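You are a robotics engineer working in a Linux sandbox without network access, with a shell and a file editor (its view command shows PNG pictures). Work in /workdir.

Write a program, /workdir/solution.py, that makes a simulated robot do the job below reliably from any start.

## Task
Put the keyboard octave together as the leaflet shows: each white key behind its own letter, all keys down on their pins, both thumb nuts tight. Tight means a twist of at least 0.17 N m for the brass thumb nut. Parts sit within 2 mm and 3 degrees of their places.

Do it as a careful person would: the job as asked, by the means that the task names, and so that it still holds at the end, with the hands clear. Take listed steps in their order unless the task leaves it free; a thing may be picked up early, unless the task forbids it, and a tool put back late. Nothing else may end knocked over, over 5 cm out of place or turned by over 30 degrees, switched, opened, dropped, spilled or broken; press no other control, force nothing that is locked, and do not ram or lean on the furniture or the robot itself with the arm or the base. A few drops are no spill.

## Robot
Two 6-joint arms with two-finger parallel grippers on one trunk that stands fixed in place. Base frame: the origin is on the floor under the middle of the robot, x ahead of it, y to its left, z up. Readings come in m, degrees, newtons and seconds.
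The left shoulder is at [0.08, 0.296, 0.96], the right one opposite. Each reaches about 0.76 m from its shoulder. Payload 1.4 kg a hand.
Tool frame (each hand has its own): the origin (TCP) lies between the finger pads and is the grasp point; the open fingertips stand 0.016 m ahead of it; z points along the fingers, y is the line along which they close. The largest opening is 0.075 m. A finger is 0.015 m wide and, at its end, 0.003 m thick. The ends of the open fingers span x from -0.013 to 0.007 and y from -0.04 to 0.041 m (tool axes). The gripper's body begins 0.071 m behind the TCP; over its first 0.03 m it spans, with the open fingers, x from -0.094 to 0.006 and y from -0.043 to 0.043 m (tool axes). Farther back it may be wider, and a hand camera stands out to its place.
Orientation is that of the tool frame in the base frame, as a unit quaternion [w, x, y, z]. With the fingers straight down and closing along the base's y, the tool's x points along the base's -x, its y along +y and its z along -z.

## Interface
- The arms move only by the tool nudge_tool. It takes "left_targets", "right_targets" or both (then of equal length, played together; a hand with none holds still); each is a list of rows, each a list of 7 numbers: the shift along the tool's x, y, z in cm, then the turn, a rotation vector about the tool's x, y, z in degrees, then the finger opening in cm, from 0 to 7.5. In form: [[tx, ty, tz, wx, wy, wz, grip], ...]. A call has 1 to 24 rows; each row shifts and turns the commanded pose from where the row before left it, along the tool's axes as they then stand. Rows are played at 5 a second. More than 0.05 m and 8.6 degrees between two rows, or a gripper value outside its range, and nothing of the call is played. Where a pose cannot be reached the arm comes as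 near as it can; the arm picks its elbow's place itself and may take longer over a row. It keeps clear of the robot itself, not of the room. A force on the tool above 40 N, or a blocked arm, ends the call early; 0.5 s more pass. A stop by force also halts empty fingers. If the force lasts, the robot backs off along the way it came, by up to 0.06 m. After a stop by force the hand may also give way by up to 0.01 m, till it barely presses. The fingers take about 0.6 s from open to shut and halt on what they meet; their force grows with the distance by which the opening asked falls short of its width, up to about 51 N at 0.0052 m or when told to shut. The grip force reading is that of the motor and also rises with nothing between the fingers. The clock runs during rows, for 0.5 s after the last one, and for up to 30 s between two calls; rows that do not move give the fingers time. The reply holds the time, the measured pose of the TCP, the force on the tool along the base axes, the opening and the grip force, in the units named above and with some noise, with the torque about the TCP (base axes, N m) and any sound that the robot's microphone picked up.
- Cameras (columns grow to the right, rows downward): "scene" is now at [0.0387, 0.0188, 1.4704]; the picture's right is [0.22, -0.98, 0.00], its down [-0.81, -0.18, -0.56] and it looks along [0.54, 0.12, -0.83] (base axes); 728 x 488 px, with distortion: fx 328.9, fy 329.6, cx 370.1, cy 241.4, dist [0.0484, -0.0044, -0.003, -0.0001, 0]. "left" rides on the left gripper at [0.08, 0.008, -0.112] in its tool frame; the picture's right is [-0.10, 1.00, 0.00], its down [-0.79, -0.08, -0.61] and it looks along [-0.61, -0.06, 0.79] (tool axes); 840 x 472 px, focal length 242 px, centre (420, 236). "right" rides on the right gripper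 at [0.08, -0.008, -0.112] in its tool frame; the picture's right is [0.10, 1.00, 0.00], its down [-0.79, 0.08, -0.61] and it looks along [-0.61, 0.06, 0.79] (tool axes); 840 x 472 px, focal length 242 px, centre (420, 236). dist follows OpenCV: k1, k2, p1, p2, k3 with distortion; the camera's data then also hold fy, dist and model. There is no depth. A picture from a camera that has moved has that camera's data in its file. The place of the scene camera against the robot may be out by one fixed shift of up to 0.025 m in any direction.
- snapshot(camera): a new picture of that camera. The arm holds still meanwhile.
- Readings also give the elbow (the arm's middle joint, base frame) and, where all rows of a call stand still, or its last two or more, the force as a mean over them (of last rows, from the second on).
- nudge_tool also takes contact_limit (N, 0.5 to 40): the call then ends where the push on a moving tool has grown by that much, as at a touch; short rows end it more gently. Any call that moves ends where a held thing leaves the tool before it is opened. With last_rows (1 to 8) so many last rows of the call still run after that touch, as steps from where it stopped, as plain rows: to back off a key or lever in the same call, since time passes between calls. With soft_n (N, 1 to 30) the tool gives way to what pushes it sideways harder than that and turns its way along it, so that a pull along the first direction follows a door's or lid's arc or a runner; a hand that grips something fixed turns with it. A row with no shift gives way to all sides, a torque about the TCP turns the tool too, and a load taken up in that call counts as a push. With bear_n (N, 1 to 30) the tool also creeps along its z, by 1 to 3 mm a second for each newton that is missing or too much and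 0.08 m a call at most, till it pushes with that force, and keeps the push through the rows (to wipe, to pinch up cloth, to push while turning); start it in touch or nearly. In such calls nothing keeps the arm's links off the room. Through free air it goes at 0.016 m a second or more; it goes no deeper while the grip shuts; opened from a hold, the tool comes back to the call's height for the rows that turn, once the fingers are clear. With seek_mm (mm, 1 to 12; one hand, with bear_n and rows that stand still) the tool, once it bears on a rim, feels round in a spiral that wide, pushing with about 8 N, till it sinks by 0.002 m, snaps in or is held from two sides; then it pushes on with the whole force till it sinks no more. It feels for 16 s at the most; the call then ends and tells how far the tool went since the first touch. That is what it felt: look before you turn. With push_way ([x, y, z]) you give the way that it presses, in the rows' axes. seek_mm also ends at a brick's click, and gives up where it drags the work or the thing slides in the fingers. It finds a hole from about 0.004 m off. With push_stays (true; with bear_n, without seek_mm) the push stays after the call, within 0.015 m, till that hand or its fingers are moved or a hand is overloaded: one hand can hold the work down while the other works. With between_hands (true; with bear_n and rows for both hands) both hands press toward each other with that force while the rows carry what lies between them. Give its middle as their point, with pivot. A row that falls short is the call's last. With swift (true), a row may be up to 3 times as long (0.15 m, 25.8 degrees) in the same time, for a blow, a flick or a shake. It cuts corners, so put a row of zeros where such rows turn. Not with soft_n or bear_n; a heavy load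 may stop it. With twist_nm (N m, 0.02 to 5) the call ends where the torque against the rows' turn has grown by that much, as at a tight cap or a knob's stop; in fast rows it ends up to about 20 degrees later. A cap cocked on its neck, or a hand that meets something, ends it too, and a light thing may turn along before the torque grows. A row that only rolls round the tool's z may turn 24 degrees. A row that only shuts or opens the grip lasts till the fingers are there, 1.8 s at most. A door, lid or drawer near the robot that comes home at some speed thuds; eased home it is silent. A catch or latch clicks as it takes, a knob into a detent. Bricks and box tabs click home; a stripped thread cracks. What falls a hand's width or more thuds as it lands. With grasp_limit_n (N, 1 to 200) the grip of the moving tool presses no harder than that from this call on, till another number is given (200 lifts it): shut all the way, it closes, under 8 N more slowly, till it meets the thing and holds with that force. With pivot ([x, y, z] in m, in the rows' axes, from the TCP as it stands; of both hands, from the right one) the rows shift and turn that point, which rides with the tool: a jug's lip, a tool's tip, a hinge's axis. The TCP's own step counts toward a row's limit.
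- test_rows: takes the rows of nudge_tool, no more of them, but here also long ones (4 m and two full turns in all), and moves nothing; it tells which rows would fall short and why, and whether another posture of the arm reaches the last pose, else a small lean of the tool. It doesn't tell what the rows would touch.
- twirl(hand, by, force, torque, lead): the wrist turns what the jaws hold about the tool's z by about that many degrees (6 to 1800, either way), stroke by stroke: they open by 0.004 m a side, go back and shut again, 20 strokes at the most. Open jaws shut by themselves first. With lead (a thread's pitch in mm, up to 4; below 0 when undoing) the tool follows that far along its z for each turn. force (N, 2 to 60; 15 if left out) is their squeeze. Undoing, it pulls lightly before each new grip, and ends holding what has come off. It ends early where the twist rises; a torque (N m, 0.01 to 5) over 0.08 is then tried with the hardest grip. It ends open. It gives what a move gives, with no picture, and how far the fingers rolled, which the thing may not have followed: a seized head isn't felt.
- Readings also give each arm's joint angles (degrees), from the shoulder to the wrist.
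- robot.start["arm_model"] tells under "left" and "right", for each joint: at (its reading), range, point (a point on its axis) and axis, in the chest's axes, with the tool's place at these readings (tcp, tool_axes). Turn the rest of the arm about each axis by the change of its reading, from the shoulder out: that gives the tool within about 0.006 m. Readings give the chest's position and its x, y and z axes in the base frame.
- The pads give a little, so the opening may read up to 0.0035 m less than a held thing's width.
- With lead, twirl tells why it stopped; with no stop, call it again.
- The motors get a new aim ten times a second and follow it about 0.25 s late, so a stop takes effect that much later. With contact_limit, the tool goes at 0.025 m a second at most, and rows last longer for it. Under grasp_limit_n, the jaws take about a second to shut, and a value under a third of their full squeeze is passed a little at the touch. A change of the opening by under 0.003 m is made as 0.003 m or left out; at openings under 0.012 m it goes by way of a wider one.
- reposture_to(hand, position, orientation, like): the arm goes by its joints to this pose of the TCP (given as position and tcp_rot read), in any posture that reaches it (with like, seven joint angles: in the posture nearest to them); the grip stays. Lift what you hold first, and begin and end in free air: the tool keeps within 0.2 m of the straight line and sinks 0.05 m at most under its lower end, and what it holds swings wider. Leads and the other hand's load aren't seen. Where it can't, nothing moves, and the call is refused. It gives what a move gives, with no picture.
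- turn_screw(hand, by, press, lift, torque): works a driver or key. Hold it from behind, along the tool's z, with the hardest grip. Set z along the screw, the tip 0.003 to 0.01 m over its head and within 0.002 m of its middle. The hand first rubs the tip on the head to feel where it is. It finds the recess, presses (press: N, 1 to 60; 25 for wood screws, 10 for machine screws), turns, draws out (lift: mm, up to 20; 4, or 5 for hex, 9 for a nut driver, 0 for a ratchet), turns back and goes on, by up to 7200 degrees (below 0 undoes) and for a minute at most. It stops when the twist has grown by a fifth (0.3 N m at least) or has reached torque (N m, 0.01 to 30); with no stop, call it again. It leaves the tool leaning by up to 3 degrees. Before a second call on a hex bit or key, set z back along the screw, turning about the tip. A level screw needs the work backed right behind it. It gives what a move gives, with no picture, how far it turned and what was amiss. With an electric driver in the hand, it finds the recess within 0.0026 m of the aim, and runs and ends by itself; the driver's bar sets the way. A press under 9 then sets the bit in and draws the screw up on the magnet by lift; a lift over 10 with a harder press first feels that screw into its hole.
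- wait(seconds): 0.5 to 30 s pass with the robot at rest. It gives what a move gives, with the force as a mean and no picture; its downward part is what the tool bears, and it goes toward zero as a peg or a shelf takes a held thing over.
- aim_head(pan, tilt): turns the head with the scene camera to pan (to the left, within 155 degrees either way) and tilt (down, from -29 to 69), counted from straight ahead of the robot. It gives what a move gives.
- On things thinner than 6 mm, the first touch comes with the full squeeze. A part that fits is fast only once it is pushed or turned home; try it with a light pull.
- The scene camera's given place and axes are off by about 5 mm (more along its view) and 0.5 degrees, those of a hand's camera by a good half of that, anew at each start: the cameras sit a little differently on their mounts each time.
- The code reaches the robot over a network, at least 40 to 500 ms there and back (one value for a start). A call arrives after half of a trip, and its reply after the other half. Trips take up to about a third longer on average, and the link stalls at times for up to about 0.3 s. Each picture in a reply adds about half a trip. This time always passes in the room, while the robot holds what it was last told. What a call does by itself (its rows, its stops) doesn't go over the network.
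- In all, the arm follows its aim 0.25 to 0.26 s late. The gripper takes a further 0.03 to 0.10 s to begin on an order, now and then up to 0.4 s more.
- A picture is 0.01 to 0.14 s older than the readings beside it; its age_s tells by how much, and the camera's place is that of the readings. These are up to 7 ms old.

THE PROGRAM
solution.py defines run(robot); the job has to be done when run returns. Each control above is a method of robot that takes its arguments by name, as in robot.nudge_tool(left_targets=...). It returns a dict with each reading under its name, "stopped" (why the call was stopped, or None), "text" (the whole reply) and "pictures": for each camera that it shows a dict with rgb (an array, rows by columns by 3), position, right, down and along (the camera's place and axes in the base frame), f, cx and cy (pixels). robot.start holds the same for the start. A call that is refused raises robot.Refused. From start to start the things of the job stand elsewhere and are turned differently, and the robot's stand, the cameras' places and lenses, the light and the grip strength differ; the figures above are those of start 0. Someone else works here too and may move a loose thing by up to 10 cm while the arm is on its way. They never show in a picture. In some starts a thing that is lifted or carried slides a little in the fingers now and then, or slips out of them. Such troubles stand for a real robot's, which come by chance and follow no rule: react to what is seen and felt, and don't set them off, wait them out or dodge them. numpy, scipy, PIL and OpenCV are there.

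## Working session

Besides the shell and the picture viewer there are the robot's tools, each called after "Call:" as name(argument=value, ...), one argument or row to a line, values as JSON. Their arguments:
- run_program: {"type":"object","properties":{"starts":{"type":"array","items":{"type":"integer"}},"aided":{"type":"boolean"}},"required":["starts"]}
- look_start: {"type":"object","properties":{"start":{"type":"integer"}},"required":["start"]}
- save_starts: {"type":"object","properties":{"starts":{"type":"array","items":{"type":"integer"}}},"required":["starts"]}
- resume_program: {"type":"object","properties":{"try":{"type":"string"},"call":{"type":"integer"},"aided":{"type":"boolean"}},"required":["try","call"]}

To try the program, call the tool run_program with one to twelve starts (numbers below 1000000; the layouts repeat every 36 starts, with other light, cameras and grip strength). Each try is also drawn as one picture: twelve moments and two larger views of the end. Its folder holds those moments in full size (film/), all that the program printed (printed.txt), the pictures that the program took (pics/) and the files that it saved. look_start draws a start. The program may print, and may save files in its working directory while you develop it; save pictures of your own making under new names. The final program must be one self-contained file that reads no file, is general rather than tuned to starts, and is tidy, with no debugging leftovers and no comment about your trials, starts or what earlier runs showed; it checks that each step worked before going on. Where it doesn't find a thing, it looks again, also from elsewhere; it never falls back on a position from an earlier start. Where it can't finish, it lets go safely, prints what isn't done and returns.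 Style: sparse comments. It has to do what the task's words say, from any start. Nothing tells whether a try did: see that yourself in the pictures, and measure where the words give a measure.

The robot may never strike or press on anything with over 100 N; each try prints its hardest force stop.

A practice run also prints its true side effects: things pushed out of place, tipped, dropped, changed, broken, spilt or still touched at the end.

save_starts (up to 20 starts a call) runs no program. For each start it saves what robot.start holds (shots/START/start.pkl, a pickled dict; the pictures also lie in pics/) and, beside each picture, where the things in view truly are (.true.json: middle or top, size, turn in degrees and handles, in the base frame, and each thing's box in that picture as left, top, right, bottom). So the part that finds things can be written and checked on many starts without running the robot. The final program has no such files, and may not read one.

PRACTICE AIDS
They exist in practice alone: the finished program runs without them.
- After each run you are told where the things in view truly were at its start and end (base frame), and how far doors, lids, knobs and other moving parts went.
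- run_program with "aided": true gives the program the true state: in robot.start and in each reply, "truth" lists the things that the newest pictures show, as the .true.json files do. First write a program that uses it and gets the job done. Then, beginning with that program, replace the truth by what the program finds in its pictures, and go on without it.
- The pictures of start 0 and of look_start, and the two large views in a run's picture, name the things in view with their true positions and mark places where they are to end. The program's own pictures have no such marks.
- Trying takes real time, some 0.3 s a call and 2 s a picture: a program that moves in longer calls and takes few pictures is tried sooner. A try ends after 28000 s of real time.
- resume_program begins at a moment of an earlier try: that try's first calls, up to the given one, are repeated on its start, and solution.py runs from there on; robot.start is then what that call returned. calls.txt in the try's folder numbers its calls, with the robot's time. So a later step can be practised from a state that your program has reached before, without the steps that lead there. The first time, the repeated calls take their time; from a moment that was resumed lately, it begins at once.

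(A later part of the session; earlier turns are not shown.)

View /tmp/a.png

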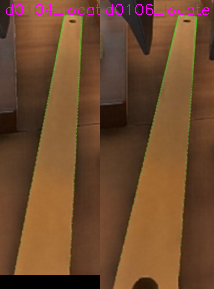

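```bash
cd /workdir; ls; wc -l src/*.py; cat src/a_geo.py src/b_shapes.py src/c_vis.py
```

```text
bak
dev
pics
runs
shots
solution.py
src
start0
   174 src/a_geo.py
   163 src/b_shapes.py
   266 src/c_vis.py
    92 src/d_kin.py
   263 src/e_arm.py
   110 src/f_see.py
   302 src/g_plan.py
   258 src/h_map.py
   733 src/j_job.py
  2361 total
"""Assembles the keyboard octave. Lengths are in mm and poses are 4 x 4 matrices unless a name says otherwise."""
from contextlib import suppress

import cv2
import numpy as np
from scipy.optimize import linear_sum_assignment
from scipy.spatial import ConvexHull, cKDTree
from scipy.spatial.transform import Rotation

TABLE = 740.0
EYE = np.eye(4)
UP = np.array([0.0, 0.0, 1.0])


class Trouble(Exception):
    """A step did not work."""


# ---------------------------------------------------------------- geometry

def rot(vector):
    return cv2.Rodrigues(np.asarray(vector, float))[0]


def rotvec(matrix):
    return Rotation.from_matrix(matrix).as_rotvec()


def pose(place=(0, 0, 0), axes=None):
    out = np.eye(4)
    out[:3, 3] = place
    if axes is not None:
        out[:3, :3] = axes
    return out


def shift(x=0.0, y=0.0, z=0.0):
    return pose((x, y, z))


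def turn(x=0.0, y=0.0, z=0.0):
    return pose(axes=rot(np.radians([x, y, z])))


def inv(t):
    return np.linalg.inv(t)


def about(point, t):
    return shift(*point) @ t @ shift(*np.negative(point))


def apply(t, points):
    return np.asarray(points, float) @ t[:3, :3].T + t[:3, 3]


def twist(t):
    return np.r_[t[:3, 3], rotvec(t[:3, :3])]


def untwist(v):
    return pose(v[:3], rot(v[3:]))


def unit(v):
    return v / np.maximum(np.linalg.norm(v, axis=-1, keepdims=True), 1e-9)


def heading(t):
    return np.degrees(np.arctan2(t[1, 0], t[0, 0]))


def wrap(angle):
    return (angle + 180.0) % 360.0 - 180.0


def angle_of(t):
    return np.degrees(np.linalg.norm(rotvec(t[:3, :3])))


def spread(mm, degrees):
    return np.r_[np.ones(3) * mm, np.radians(np.ones(3) * degrees)]


class Shape:
    """Convex solids that hide things, and the edges that show in a picture."""

    def __init__(self, step=2.5):
        self.step = step
        self.solids, self.corners, self.rods = [], [], []
        self.points, self.tangents, self.lines = np.zeros((0, 3)), np.zeros((0, 3)), np.zeros(0, int)

    def add_edge(self, points, tangents):
        number = self.lines[-1] + 1 if len(self.lines) else 0
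        self.points = np.vstack([self.points, points])
        self.tangents = np.vstack([self.tangents, np.broadcast_to(tangents, points.shape)])
        self.lines = np.r_[self.lines, np.full(len(points), number)]

    def drop(self, unwanted):
        self.points, self.tangents, self.lines = self.points[~unwanted], self.tangents[~unwanted], self.lines[~unwanted]

    def line(self, a, b):
        a, b = np.array(a, float), np.array(b, float)
        count = max(1, int(np.linalg.norm(b - a) / self.step + 0.013))
        self.add_edge(a + np.outer((np.arange(count) + 1.0) / (count + 1), b - a), unit(b - a))

    def loop(self, corners):
        for a, b in zip(corners, np.roll(corners, -1, axis=0)):
            self.line(a, b)

    def ring(self, x, y, z, radius, count=16):
        a = np.arange(count) * 2 * np.pi / count
        self.add_edge(np.c_[x + radius * np.cos(a), y + radius * np.sin(a), np.full(count, z)],
                      np.c_[-np.sin(a), np.cos(a), 0 * a])

    def solid(self, corners):
        corners = np.array(corners, float)
        planes = ConvexHull(corners).equations
        self.solids.append(planes[np.unique(planes.round(4), axis=0, return_index=True)[1]])
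        self.corners.append(corners)

    def block(self, x0, x1, y0, y1, z0, z1):
        self.solid([(x, y, z) for x in (x0, x1) for y in (y0, y1) for z in (z0, z1)])

    def outline(self, corners, z0, z1, foot=True):
        self.loop([(x, y, z1) for x, y in corners])
        if foot:
            self.loop([(x, y, z0) for x, y in corners])
            for x, y in corners:
                self.line((x, y, z0), (x, y, z1))

    def box(self, x0, x1, y0, y1, z0, z1, foot=True):
        self.block(x0, x1, y0, y1, z0, z1)
        self.outline([(x0, y0), (x1, y0), (x1, y1), (x0, y1)], z0, z1, foot)

    def rod(self, x, y, z0, z1, radius, sides=0):
        count = max(2, int((z1 - z0) / self.step + 0.013))
        self.rods += [(x, y, z0 + (z1 - z0) * (i + 0.5) / count, radius) for i in range(count)]
        if sides:
            a = np.arange(sides) * 2 * np.pi / sides
            self.solid([(x + radius * np.cos(b), y + radius * np.sin(b), z) for b in a for z in (z0, z1)])

    def join(self, other, place):
        for line in np.unique(other.lines):
            self.add_edge(apply(place, other.points[other.lines == line]), other.tangents[other.lines == line] @ place[:3, :3].T)
        for corners in other.corners:
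            self.solid(apply(place, corners))
        self.rods += [(*apply(place, rod[:3]), rod[3]) for rod in other.rods if abs(place[2, 2]) > 0.9]

    def edges(self, eye):
        """Edge points, their directions and line numbers as seen from eye."""
        if not self.rods:
            return self.points, self.tangents, self.lines
        rods = np.array(self.rods)
        way = eye[:2] - rods[:, :2]
        sine = rods[:, 3:] / np.linalg.norm(way, axis=1, keepdims=True)
        way = unit(way)
        across = way[:, ::-1] * [-1, 1] * np.sqrt(np.maximum(1 - sine ** 2, 0))
        sides = [np.c_[rods[:, :2] + rods[:, 3:] * (way * sine + s * across), rods[:, 2]] for s in (1, -1)]
        number = 1000 + 2 * np.cumsum(np.r_[0, np.abs(np.diff(rods[:, [0, 1, 3]], axis=0)).sum(1) > 1e-6])
        return (np.vstack([self.points] + sides), np.vstack([self.tangents, np.tile(UP, (2 * len(rods), 1))]),
                np.r_[self.lines, number, number + 1])

    def hides(self, eye, points, margin):
        hidden = np.zeros(len(points), bool)
        rays = points - eye
        for planes in self.solids:
            height = planes[:, :3] @ eye + planes[:, 3] - margin
            rate = rays @ planes[:, :3].T
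            cut = -height / np.where(np.abs(rate) < 1e-9, 1e-9, rate)
            enter = np.where(rate <= -1e-9, cut, 0.0).max(1)
            leave = np.where(rate > -1e-9, cut, 1.0).min(1)
            hidden |= np.maximum(enter, 0.0) < np.minimum(leave, 1.0)
        return hidden


# ---------------------------------------------------------------- the parts
# x runs to the back of the keyboard and y to its left. A part's origin lies under its rear hole.

LETTERS = "CDEFGAB"
PITCH = 23.6
BOARD, FELT = 20.9, 24.9
PIN_X, PIN_TOP, GUIDE_TOP = 58.85, 48.3, 34.5
DOT_X = -106.15
STUD_X, STUD_Y, STUD_TOP, SHANK_TOP = 75.2, 97.8, 68.2, 55.2
DOWEL_X, DOWEL_TOP = -45.4, 38.0
WHITE_Y = [75.74, 47.2, 18.66, 4.94, -22.07, -48.73, -75.74]
BLACK_Y = [62.07, 32.33, -8.73, -35.4, -62.07]
TAILS = [12.73, 15.1, 12.73, 12.73, 12.06, 12.06, 12.73]
CHEEK_TOP = BOARD + 21.4
RAIL_TOP = CHEEK_TOP + 12.0


def head_y(i):
    return (3 - i) * PITCH - WHITE_Y[i]


def frame_shape():
    s = Shape()
    s.box(-90.2, 90.2, -114, 114, 4, BOARD)
    for x0, x1 in ((-57.25, -35.7), (-6.95, 10.5), (49.5, 80.9)):
        s.box(x0, x1, -82.1, 82.1, BOARD, FELT)
    for i in range(7):
        s.ring(-78.5, (3 - i) * PITCH, BOARD, 7.5, 20)
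    for y in WHITE_Y + BLACK_Y:
        s.rod(PIN_X, y, FELT + 2, PIN_TOP - 2.5, 1.2)
    for side in (1, -1):
        s.rod(DOWEL_X, side * STUD_Y, BOARD + 1, DOWEL_TOP - 3, 3.0, 8)
        s.rod(STUD_X, side * STUD_Y, BOARD + 1, STUD_TOP - 3.5, 3.0, 8)
    return s


def white_shape(i):
    s, t, y = Shape(), TAILS[i] / 2, head_y(i)
    s.block(-78.7, 26.25, -t, t, 0, 16)
    s.block(-124.5, -78.15, y - 11.27, y + 11.27, 0, 16)
    outline = [(26.25, -t), (26.25, t), (-78.15, t), (-78.15, y + 11.27), (-124.5, y + 11.27), (-124.5, y - 11.27),
               (-78.15, y - 11.27), (-78.15, -t)]
    s.outline([(x, v) for x, v in outline if x != -78.15 or abs(y + np.sign(v) * (11.27 - t)) > 1], 0, 16)
    s.line((-8.2, -t, 16), (-8.2, t, 16))
    s.ring(0, 0, 16, 2.05, 8)
    s.ring(DOT_X, y, 16, 7.86, 20)
    return s


def black_shape():
    s = Shape()
    s.box(-76.5, 26.25, -6.25, 6.25, 0, 16.05)
    s.drop((s.points[:, 0] < -76) & (s.points[:, 2] > 16))
    foot, top = ([(a, -5.17, z), (b, -5.17, z), (b, 5.17, z), (a, 5.17, z)] for a, b, z in ((-75.8, -3, 16), (-71.55, -7.5, 27.8)))
    s.solid(foot + top)
    s.loop(top)
    for a, b in zip(foot, top):
        s.line(a, b)
    return s


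def cheek_shape():
    s = Shape()
    s.box(-135.55, 15.1, -13.38, 13.38, 0, CHEEK_TOP - BOARD)
    for x in (0, DOWEL_X - STUD_X):
        s.ring(x, 0, CHEEK_TOP - BOARD, 3.5, 24)
    return s


def rail_shape():
    """Its origin lies under its middle, and x runs along it."""
    s = Shape()
    s.box(-111.1, 111.1, -8.88, 8.88, 0, 12)
    for x in (STUD_Y, -STUD_Y):
        s.ring(x, 0, 12, 3.67, 24)
    return s


def nut_shape(hub=False):
    """The knurled disc stands on a narrow hub, which shows only when the nut has tipped."""
    s = Shape(2.0)
    if hub:
        s.rod(0, 0, 0, 4, 6.5, 16)
        s.ring(0, 0, 0, 6.6, 20)
        s.ring(0, 0, 4, 6.6, 20)
    s.rod(0, 0, 4, 14, 11.75, 24)
    s.ring(0, 0, 14, 11.9, 36)
    s.ring(0, 0, 4, 11.9, 36)
    s.ring(0, 0, 14, 2.95, 12)
    return s


def finger_shape(side):
    """In the tool's axes, with the pad at y = 0."""
    s = Shape(2.0)
    at = lambda x, y, z: (x, side * y, z)
    s.line(at(6.2, 3.03, 15.2), at(6.3, 7.7, -11.45))
    s.line(at(6.3, 7.7, -11.45), at(6.61, 20.16, -41.94))
    s.line(at(-7.73, -0.38, 13.02), at(-45.0, 1.9, -29.15))
    s.line(at(5.08, 0.32, 17.15), at(-7.73, -0.38, 13.02))
    s.line(at(5.08, 1.92, 17.15), at(5.08, 0.12, 17.15))
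    return s


def hand_shape(opening):
    s = Shape()
    for side in (1, -1):
        at = lambda x, y, z: (x, side * (opening / 2 + y), z)
        waist = [at(6.3, 1, -11.5), at(6.3, 7.7, -11.5), at(-29.5, 1, -11.5), at(-29.5, 7.7, -11.5)]
        s.solid(waist + [at(6, 0, 17), at(6, 2.7, 17), at(-7.7, -0.3, 13), at(-7.7, 3.2, 13)])
        s.solid(waist + [at(7, 2, -62), at(7, 23, -48), at(7, 24, -62), at(-74, 3, -62), at(-74, 24, -62)])
    s.block(-94, 12, -43 - opening / 4, 43 + opening / 4, -101, -57)
    s.block(-80, -8, -34, 34, -200, -101)
    return s


def leaflet_shape():
    s = Shape(6.0)
    card = [(0, -212, 0), (0, 212, 0), (151, 212, 261), (151, -212, 261)]
    s.loop(card)
    s.solid(card + [(230, -212, 0), (230, 212, 0)])
    return s


def grounded(shape, place, give):
    """This pose, with the shape let down on the table and its ends free to give way by some degrees."""
    centre = np.average([c.mean(0) for c in shape.corners], 0, [ConvexHull(c).volume for c in shape.corners])
    options = [turn(y=pitch) @ place for pitch in np.linspace(-give, give, 71)]
    options = [shift(z=-apply(t, np.vstack(shape.corners))[:, 2].min()) @ t for t in options]
    return min(options, key=lambda t: apply(t, centre)[2])


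def tipped_shape(kind):
    """The shape of a tipped part as it lies, and the upright part's pose in it."""
    s, source = Shape(), nut_shape(True) if base(kind) == "nut" else SHAPES[base(kind)]
    rest = grounded(source, turn(x=90 * quarters(kind)), 7.0 * (base(kind) in LETTERS))
    s.join(source, rest)
    return s, rest


def base(kind):
    return kind.partition("/")[0]


def quarters(kind):
    """A kind such as "C/1" is a part that lies rolled by so many quarter turns about its x."""
    return int(kind.partition("/")[2] or 0)


def righted(kind):
    """The kind after a quarter turn toward upright."""
    return base(kind) + "/1" * (quarters(kind) == 2)


SHAPES = {"black": black_shape(), "cheek": cheek_shape(), "rail": rail_shape(), "nut": nut_shape(),
          "frame": frame_shape(), "leaflet": leaflet_shape(), **{k: white_shape(i) for i, k in enumerate(LETTERS)}}
LIKENESS = {"cheek": [EYE, shift(DOWEL_X - STUD_X) @ turn(z=180)], "rail": [EYE, turn(z=180)],
            "nut": [turn(z=a) for a in range(0, 360, 20)], "nut/2": [turn(z=a) for a in range(0, 360, 20)]}
TIPPED = [f"{kind}/{n}" for kind in (*LETTERS, "black", "cheek", "rail") for n in (1, 2, 3)] + ["nut/1", "nut/2"]
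RESTS = {kind: tipped_shape(kind)[1] for kind in TIPPED}
SHAPES.update({kind: tipped_shape(kind)[0] for kind in TIPPED})


# ---------------------------------------------------------------- fitting shapes to pictures

GLARE = -0.17  # pixels by which an edge seems to lie toward its dark side
ROUGHNESS = 0.3  # mm by which a shape may be out for each pixel that an edge may be out


class Node:
    """A pose, in the world or on a parent. Where it has a spread, a fit may move it about its prior."""

    def __init__(self, local, shape=None, parent=None, sigma=None, margin=0.0, weight=1.0):
        self.local, self.shape, self.parent, self.sigma = local.copy(), shape, parent, sigma
        self.prior, self.margin, self.weight = local.copy(), margin, weight
        self.cov, self.seen, self.score = None, 0, 0.0

    @property
    def world(self):
        return self.local if self.parent is None else self.parent.world @ self.local

    def chain(self):
        return [self] + ([] if self.parent is None else self.parent.chain())


class View:
    """A picture with the node of its camera."""

    def __init__(self, picture, camera):
        self.camera, self.rgb, self.glare, self.slopes = camera, np.asarray(picture["rgb"]), GLARE, {}
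        self.focal = np.array([picture["f"], picture.get("fy", picture["f"])], float)
        self.centre = np.array([picture["cx"], picture["cy"]], float) - 0.5
        self.dist = np.array(picture.get("dist", [0] * 5), float)
        self.size = np.array(self.rgb.shape[1::-1])
        self.image = cv2.GaussianBlur(self.rgb.astype(np.float32), (0, 0), 0.6)

    def project(self, points):
        """Pixels of points that are given in the camera's axes."""
        xy = points[..., :2] / np.maximum(points[..., 2:], 1.0)
        if self.dist.any():
            k1, k2, p1, p2, k3 = self.dist
            x, y = np.clip(xy[..., 0], -2, 2), np.clip(xy[..., 1], -2, 2)
            r = x * x + y * y
            gain = 1 + r * (k1 + r * (k2 + r * k3))
            xy = np.stack([x * gain + 2 * p1 * x * y + p2 * (r + 2 * x * x),
                           y * gain + p1 * (r + 2 * y * y) + 2 * p2 * x * y], -1)
        return xy * self.focal + self.centre

    def pixels(self, points):
        return self.project(apply(inv(self.camera.world), points))

    def landing(self, points, moves):
        """Columns and rows of world points after each of these moves."""
        moves = (inv(self.camera.world) @ moves).astype(np.float32)
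        points = points.astype(np.float32) @ moves[:, :3, :3].transpose(0, 2, 1) + moves[:, None, :3, 3]
        uv = np.clip(np.round(self.project(points)).astype(int), 0, self.size - 1)
        return uv[..., 0], uv[..., 1]

    def inside(self, uv, border=4):
        return ((uv >= border) & (uv <= self.size - 1 - border)).all(-1)

    def colours(self, uv):
        flat = uv.reshape(-1, uv.shape[-2], 2).astype(np.float32) if uv.ndim > 2 else uv[None].astype(np.float32)
        out = [cv2.remap(self.image, flat[i:i + 30000], None, cv2.INTER_CUBIC, borderMode=cv2.BORDER_REPLICATE)
               for i in range(0, len(flat), 30000)]
        return np.concatenate(out).reshape(uv.shape[:-1] + (3,))

    def shows(self, points, screens):
        local = apply(inv(self.camera.world), points)
        return (local[:, 2] > 20) & self.inside(self.project(local)) & self.clear(points, screens)

    def tints(self, table, screens=()):
        """Lightness, red over green and green over blue, as logarithms against the colour at these table points."""
        base = np.median(self.colours(self.pixels(table[self.shows(table, screens)])), axis=0)
        mix = np.array([[1 / 3, 1 / 3, 1 / 3], [1, -1, 0], [0, 1, -1]], np.float32)
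        return np.log((np.maximum(self.image, 0) + 6) / (base + 6)) @ mix.T

    def clear(self, points, bodies, own=None):
        """Which of these world points no body hides."""
        eye, free = self.camera.world[:3, 3], np.ones(len(points), bool)
        for body in bodies:
            back = inv(body.world)
            margin = body.margin if body.margin and body is not own else -0.08
            free[free] = ~body.shape.hides(apply(back, eye), apply(back, points[free]), margin)
        return free


class Edges:
    """The edge points of some bodies that a view shows."""

    def __init__(self, view, bodies, screens=()):
        self.view, self.bodies = view, bodies
        eye, parts = view.camera.world[:3, 3], []
        for index, body in enumerate(bodies):
            points, tangents, lines = body.shape.edges(apply(inv(body.world), eye))
            world = apply(body.world, points)
            local = apply(inv(view.camera.world), world)
            keep = (local[:, 2] > 20) & view.inside(view.project(local)) & (world[:, 2] > TABLE - 15)
            keep[keep] = view.clear(world[keep], list(bodies) + list(screens), body)
            parts.append((points[keep], tangents[keep], lines[keep] + 10000 * index, np.nonzero(keep)[0]))
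        self.points, self.tangents, self.lines, self.index = (np.concatenate(p) for p in zip(*parts))
        self.owner = self.lines // 10000
        self.place()
        lines = np.unique(self.lines, return_inverse=True)[1]
        self.share = (np.bincount(lines, self.density)[lines] + 2) ** -0.5
        self.room = np.full(len(self.uv), 99.0)
        if len(self.uv) > 1:
            i, j = cKDTree(self.uv).query_pairs(9.0, output_type="ndarray").T
            gap = self.uv[j] - self.uv[i]
            across = np.abs((gap * self.normal[i]).sum(1))
            rival = (self.lines[i] != self.lines[j]) & (np.abs((self.normal[i] * self.normal[j]).sum(1)) > 0.85)
            rival &= (across > 0.4) & ((gap ** 2).sum(1) - across ** 2 < 16)
            for side in (i, j):
                np.minimum.at(self.room, side[rival], across[rival])

    def place(self):
        self.world, tangents = np.empty_like(self.points), np.empty_like(self.points)
        for index, body in enumerate(self.bodies):
            mine = self.owner == index
            self.world[mine] = apply(body.world, self.points[mine])
            tangents[mine] = self.tangents[mine] @ body.world[:3, :3].T
        self.uv = self.view.pixels(self.world)
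        along = self.view.pixels(self.world + tangents) - self.uv
        self.density = np.clip(np.linalg.norm(along, axis=1) * 0.8, 0.1, 1.0)
        self.normal = unit(along)[:, ::-1] * [-1, 1]
        self.noise = np.hypot(0.9, ROUGHNESS * self.view.focal[0] / apply(inv(self.view.camera.world), self.world)[:, 2])

    def profiles(self, reach):
        """Colour change across each edge, at half-pixel steps and pooled with its neighbours on the line."""
        steps = np.arange(-reach - 1.0, reach + 1.01, 0.5)
        across = self.uv[:, None] + steps[:, None] * self.normal[:, None]
        along = self.normal[:, None, ::-1] * [1, -1]
        colour = sum(self.view.colours(across + s * along) for s in (-1.0, 0.0, 1.0)) / 3
        slope = (colour[:, 2:] - colour[:, :-2]) * (160 / (colour[:, 1:-1].mean(2, keepdims=True) + 60)) ** 0.5
        linked = ((np.diff(self.lines) == 0) & (np.diff(self.index) == 1))[:, None, None]
        pooled, count = slope.copy(), np.ones((len(slope), 1, 1))
        pooled[1:] += 0.6 * linked * slope[:-1]
        pooled[:-1] += 0.6 * linked * slope[1:]
        count[1:] += 0.6 * linked
        count[:-1] += 0.6 * linked
        self.light = (pooled / count).mean(2)
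        return steps[1:-1], np.linalg.norm(pooled / count, axis=2)

    def search(self, reach):
        """Finds the picture's edge near each point."""
        if not len(self.uv):
            self.target, self.trust, self.polarity, self.strength = self.uv, np.zeros(0), np.zeros(0), np.zeros(0)
            return
        steps, slope = self.profiles(reach)
        peak = (slope[:, 1:-1] >= slope[:, :-2]) & (slope[:, 1:-1] > slope[:, 2:])
        width = np.minimum(0.7 * reach, np.maximum(0.45 * self.room, 0.35 * reach))[:, None]
        merit = peak * np.sqrt(slope[:, 1:-1]) * np.exp(-0.5 * (steps[1:-1] / width) ** 2)
        best, rows = merit.argmax(1) + 1, np.arange(len(slope))
        before, top, after = (slope[rows, best + k] for k in (-1, 0, 1))
        offset = steps[best] + 0.25 * np.clip((before - after) / np.minimum(before - 2 * top + after, -1e-6), -1, 1)
        self.strength = top * (merit.max(1) > 0)
        self.polarity = np.clip(self.light[rows, best] / 25, -1, 1)
        self.target = self.uv + offset[:, None] * self.normal
        self.trust = self.strength ** 2 / (self.strength ** 2 + 64) * self.density
        self.trust *= np.clip((self.room - 1.5) / 2.5, 0.05, 1) * np.array([b.weight for b in self.bodies])[self.owner]

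    def misses(self):
        return ((self.target - self.uv) * self.normal).sum(1) - self.view.glare * self.polarity

    def jacobian(self, free):
        gradient = np.stack([((self.view.pixels(self.world + 0.1 * e) - self.uv) * self.normal).sum(1) * 10
                             for e in np.eye(3)], 1)
        out = np.zeros((len(self.uv), 6 * len(free)))
        for k, node in enumerate(free):
            sign = np.array([node in b.chain() for b in self.bodies], float)[self.owner]
            sign -= node in self.view.camera.chain()
            if sign.any():
                t = node.world
                g = gradient @ t[:3, :3]
                out[:, 6 * k:6 * k + 6] = sign[:, None] * np.c_[g, np.cross(apply(inv(t), self.world), g)]
        return out


def fit(scenes, reaches=(5, 3, 2, 1.5)):
    """Moves the free nodes till the edges match. Scenes are (view, bodies, screens)."""
    free = []
    for view, bodies, _ in scenes:
        for node in view.camera.chain() + [n for b in bodies for n in b.chain()]:
            if node.sigma is not None and node not in free:
                free.append(node)
    views = [scene[0] for scene in scenes]
    stiffness = np.concatenate([n.sigma for n in free] + [np.full(len(views), 0.1)]) ** -2.0
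    for reach in reaches:
        sets = [Edges(*scene) for scene in scenes]
        for edges in sets:
            edges.search(reach)
        for width in (0.8 * reach, 0.5 * reach, 0.3 * reach):
            normal = np.diag(stiffness)
            pull = -stiffness * np.concatenate([twist(inv(n.prior) @ n.local) for n in free]
                                               + [[view.glare - GLARE for view in views]])
            for edges, own in zip(sets, np.eye(len(sets))):
                miss, jac = edges.misses(), np.c_[edges.jacobian(free), np.outer(edges.polarity, own)]
                weight = edges.trust / edges.noise ** 2 / (1 + (miss / width / edges.noise) ** 2) ** 2
                normal = normal + jac.T @ (jac * weight[:, None])
                pull = pull + jac.T @ (weight * miss)
            steps = np.linalg.solve(normal, pull)
            for node, step in zip(free, steps[:-len(views)].reshape(-1, 6)):
                node.local = node.local @ untwist(step)
            for edges, step in zip(sets, steps[-len(views):]):
                edges.view.glare += step
                edges.place()
    cov = np.linalg.inv(normal)
    for k, node in enumerate(free):
        node.cov = cov[6 * k:6 * k + 6, 6 * k:6 * k + 6]
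    for body in {b for edges in sets for b in edges.bodies}:
        body.seen, body.score = 0.0, np.zeros(2)
    for edges in sets:
        count = edges.density * np.clip((edges.room - 1.5) / 2.5, 0.05, 1)
        match = (np.abs(edges.misses()) < 0.9 * edges.noise) * np.clip((edges.strength - 2) / 5, 0, 1)
        for index, body in enumerate(edges.bodies):
            mine = edges.owner == index
            body.seen += count[mine].sum()
            body.score += np.array([match[mine], np.ones(mine.sum())]) @ (count * edges.share)[mine]
    for body in {b for edges in sets for b in edges.bodies}:
        body.score = body.score[0] / max(body.score[1], 0.3)
    return sets


def slope_maps(view, blur):
    """Edge strength of the picture for eight directions."""
    if blur in view.slopes:
        return view.slopes[blur]
    image = cv2.GaussianBlur(np.sqrt(view.image + 8), (0, 0), 0.6)
    gx, gy = cv2.Sobel(image, -1, 1, 0) / 8, cv2.Sobel(image, -1, 0, 1) / 8
    xx, xy, yy = (gx * gx).sum(2), (gx * gy).sum(2), (gy * gy).sum(2)
    maps = []
    for a in np.arange(8) * np.pi / 8:
        power = np.cos(a) ** 2 * xx + 2 * np.cos(a) * np.sin(a) * xy + np.sin(a) ** 2 * yy
        share = power / (xx + yy + 1e-6)
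        maps.append(cv2.GaussianBlur((power / (power + 0.12) * share ** 2).astype(np.float32), (0, 0), blur))
    view.slopes = {blur: np.stack(maps)}
    return view.slopes[blur]


def merits(maps, edges, moves):
    """How well the edge points would lie on the picture's edges after each of these moves in the world."""
    weight = edges.density * edges.share * np.clip((edges.room - 1.0) / 2.5, 0.2, 1)
    way = np.round(np.arctan2(edges.normal[:, 1], edges.normal[:, 0]) / (np.pi / 8)).astype(int) % 8
    u, v = edges.view.landing(edges.world, moves)
    return maps[way, v, u] @ weight / max(weight.sum(), 1e-6)


def moves_about(centre, steps):
    """Moves in the world, from rows of shifts (mm) and turns (degrees) in the axes of the pose centre."""
    moves = np.tile(EYE, (len(steps), 1, 1))
    moves[:, :3, 3], moves[:, :3, :3] = steps[:, :3], Rotation.from_rotvec(steps[:, 3:], degrees=True).as_matrix()
    return centre @ moves @ inv(centre)


def grid(*spans):
    """All combinations of (reach, step) along six axes."""
    axes = [np.arange(-(reach // step), reach // step + 1) * step if reach else [0.0] for reach, step in spans]
    return np.stack(np.meshgrid(*axes), -1).reshape(-1, 6)


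def peaks(steps, values, gap, count):
    """The best rows of steps that differ by gap somewhere."""
    out, values = [], values.copy()
    while len(out) < count and values.max() > -np.inf:
        out.append(values.argmax())
        values[(np.abs(steps - steps[out[-1]]) < gap).all(1)] = -np.inf
    return out
```

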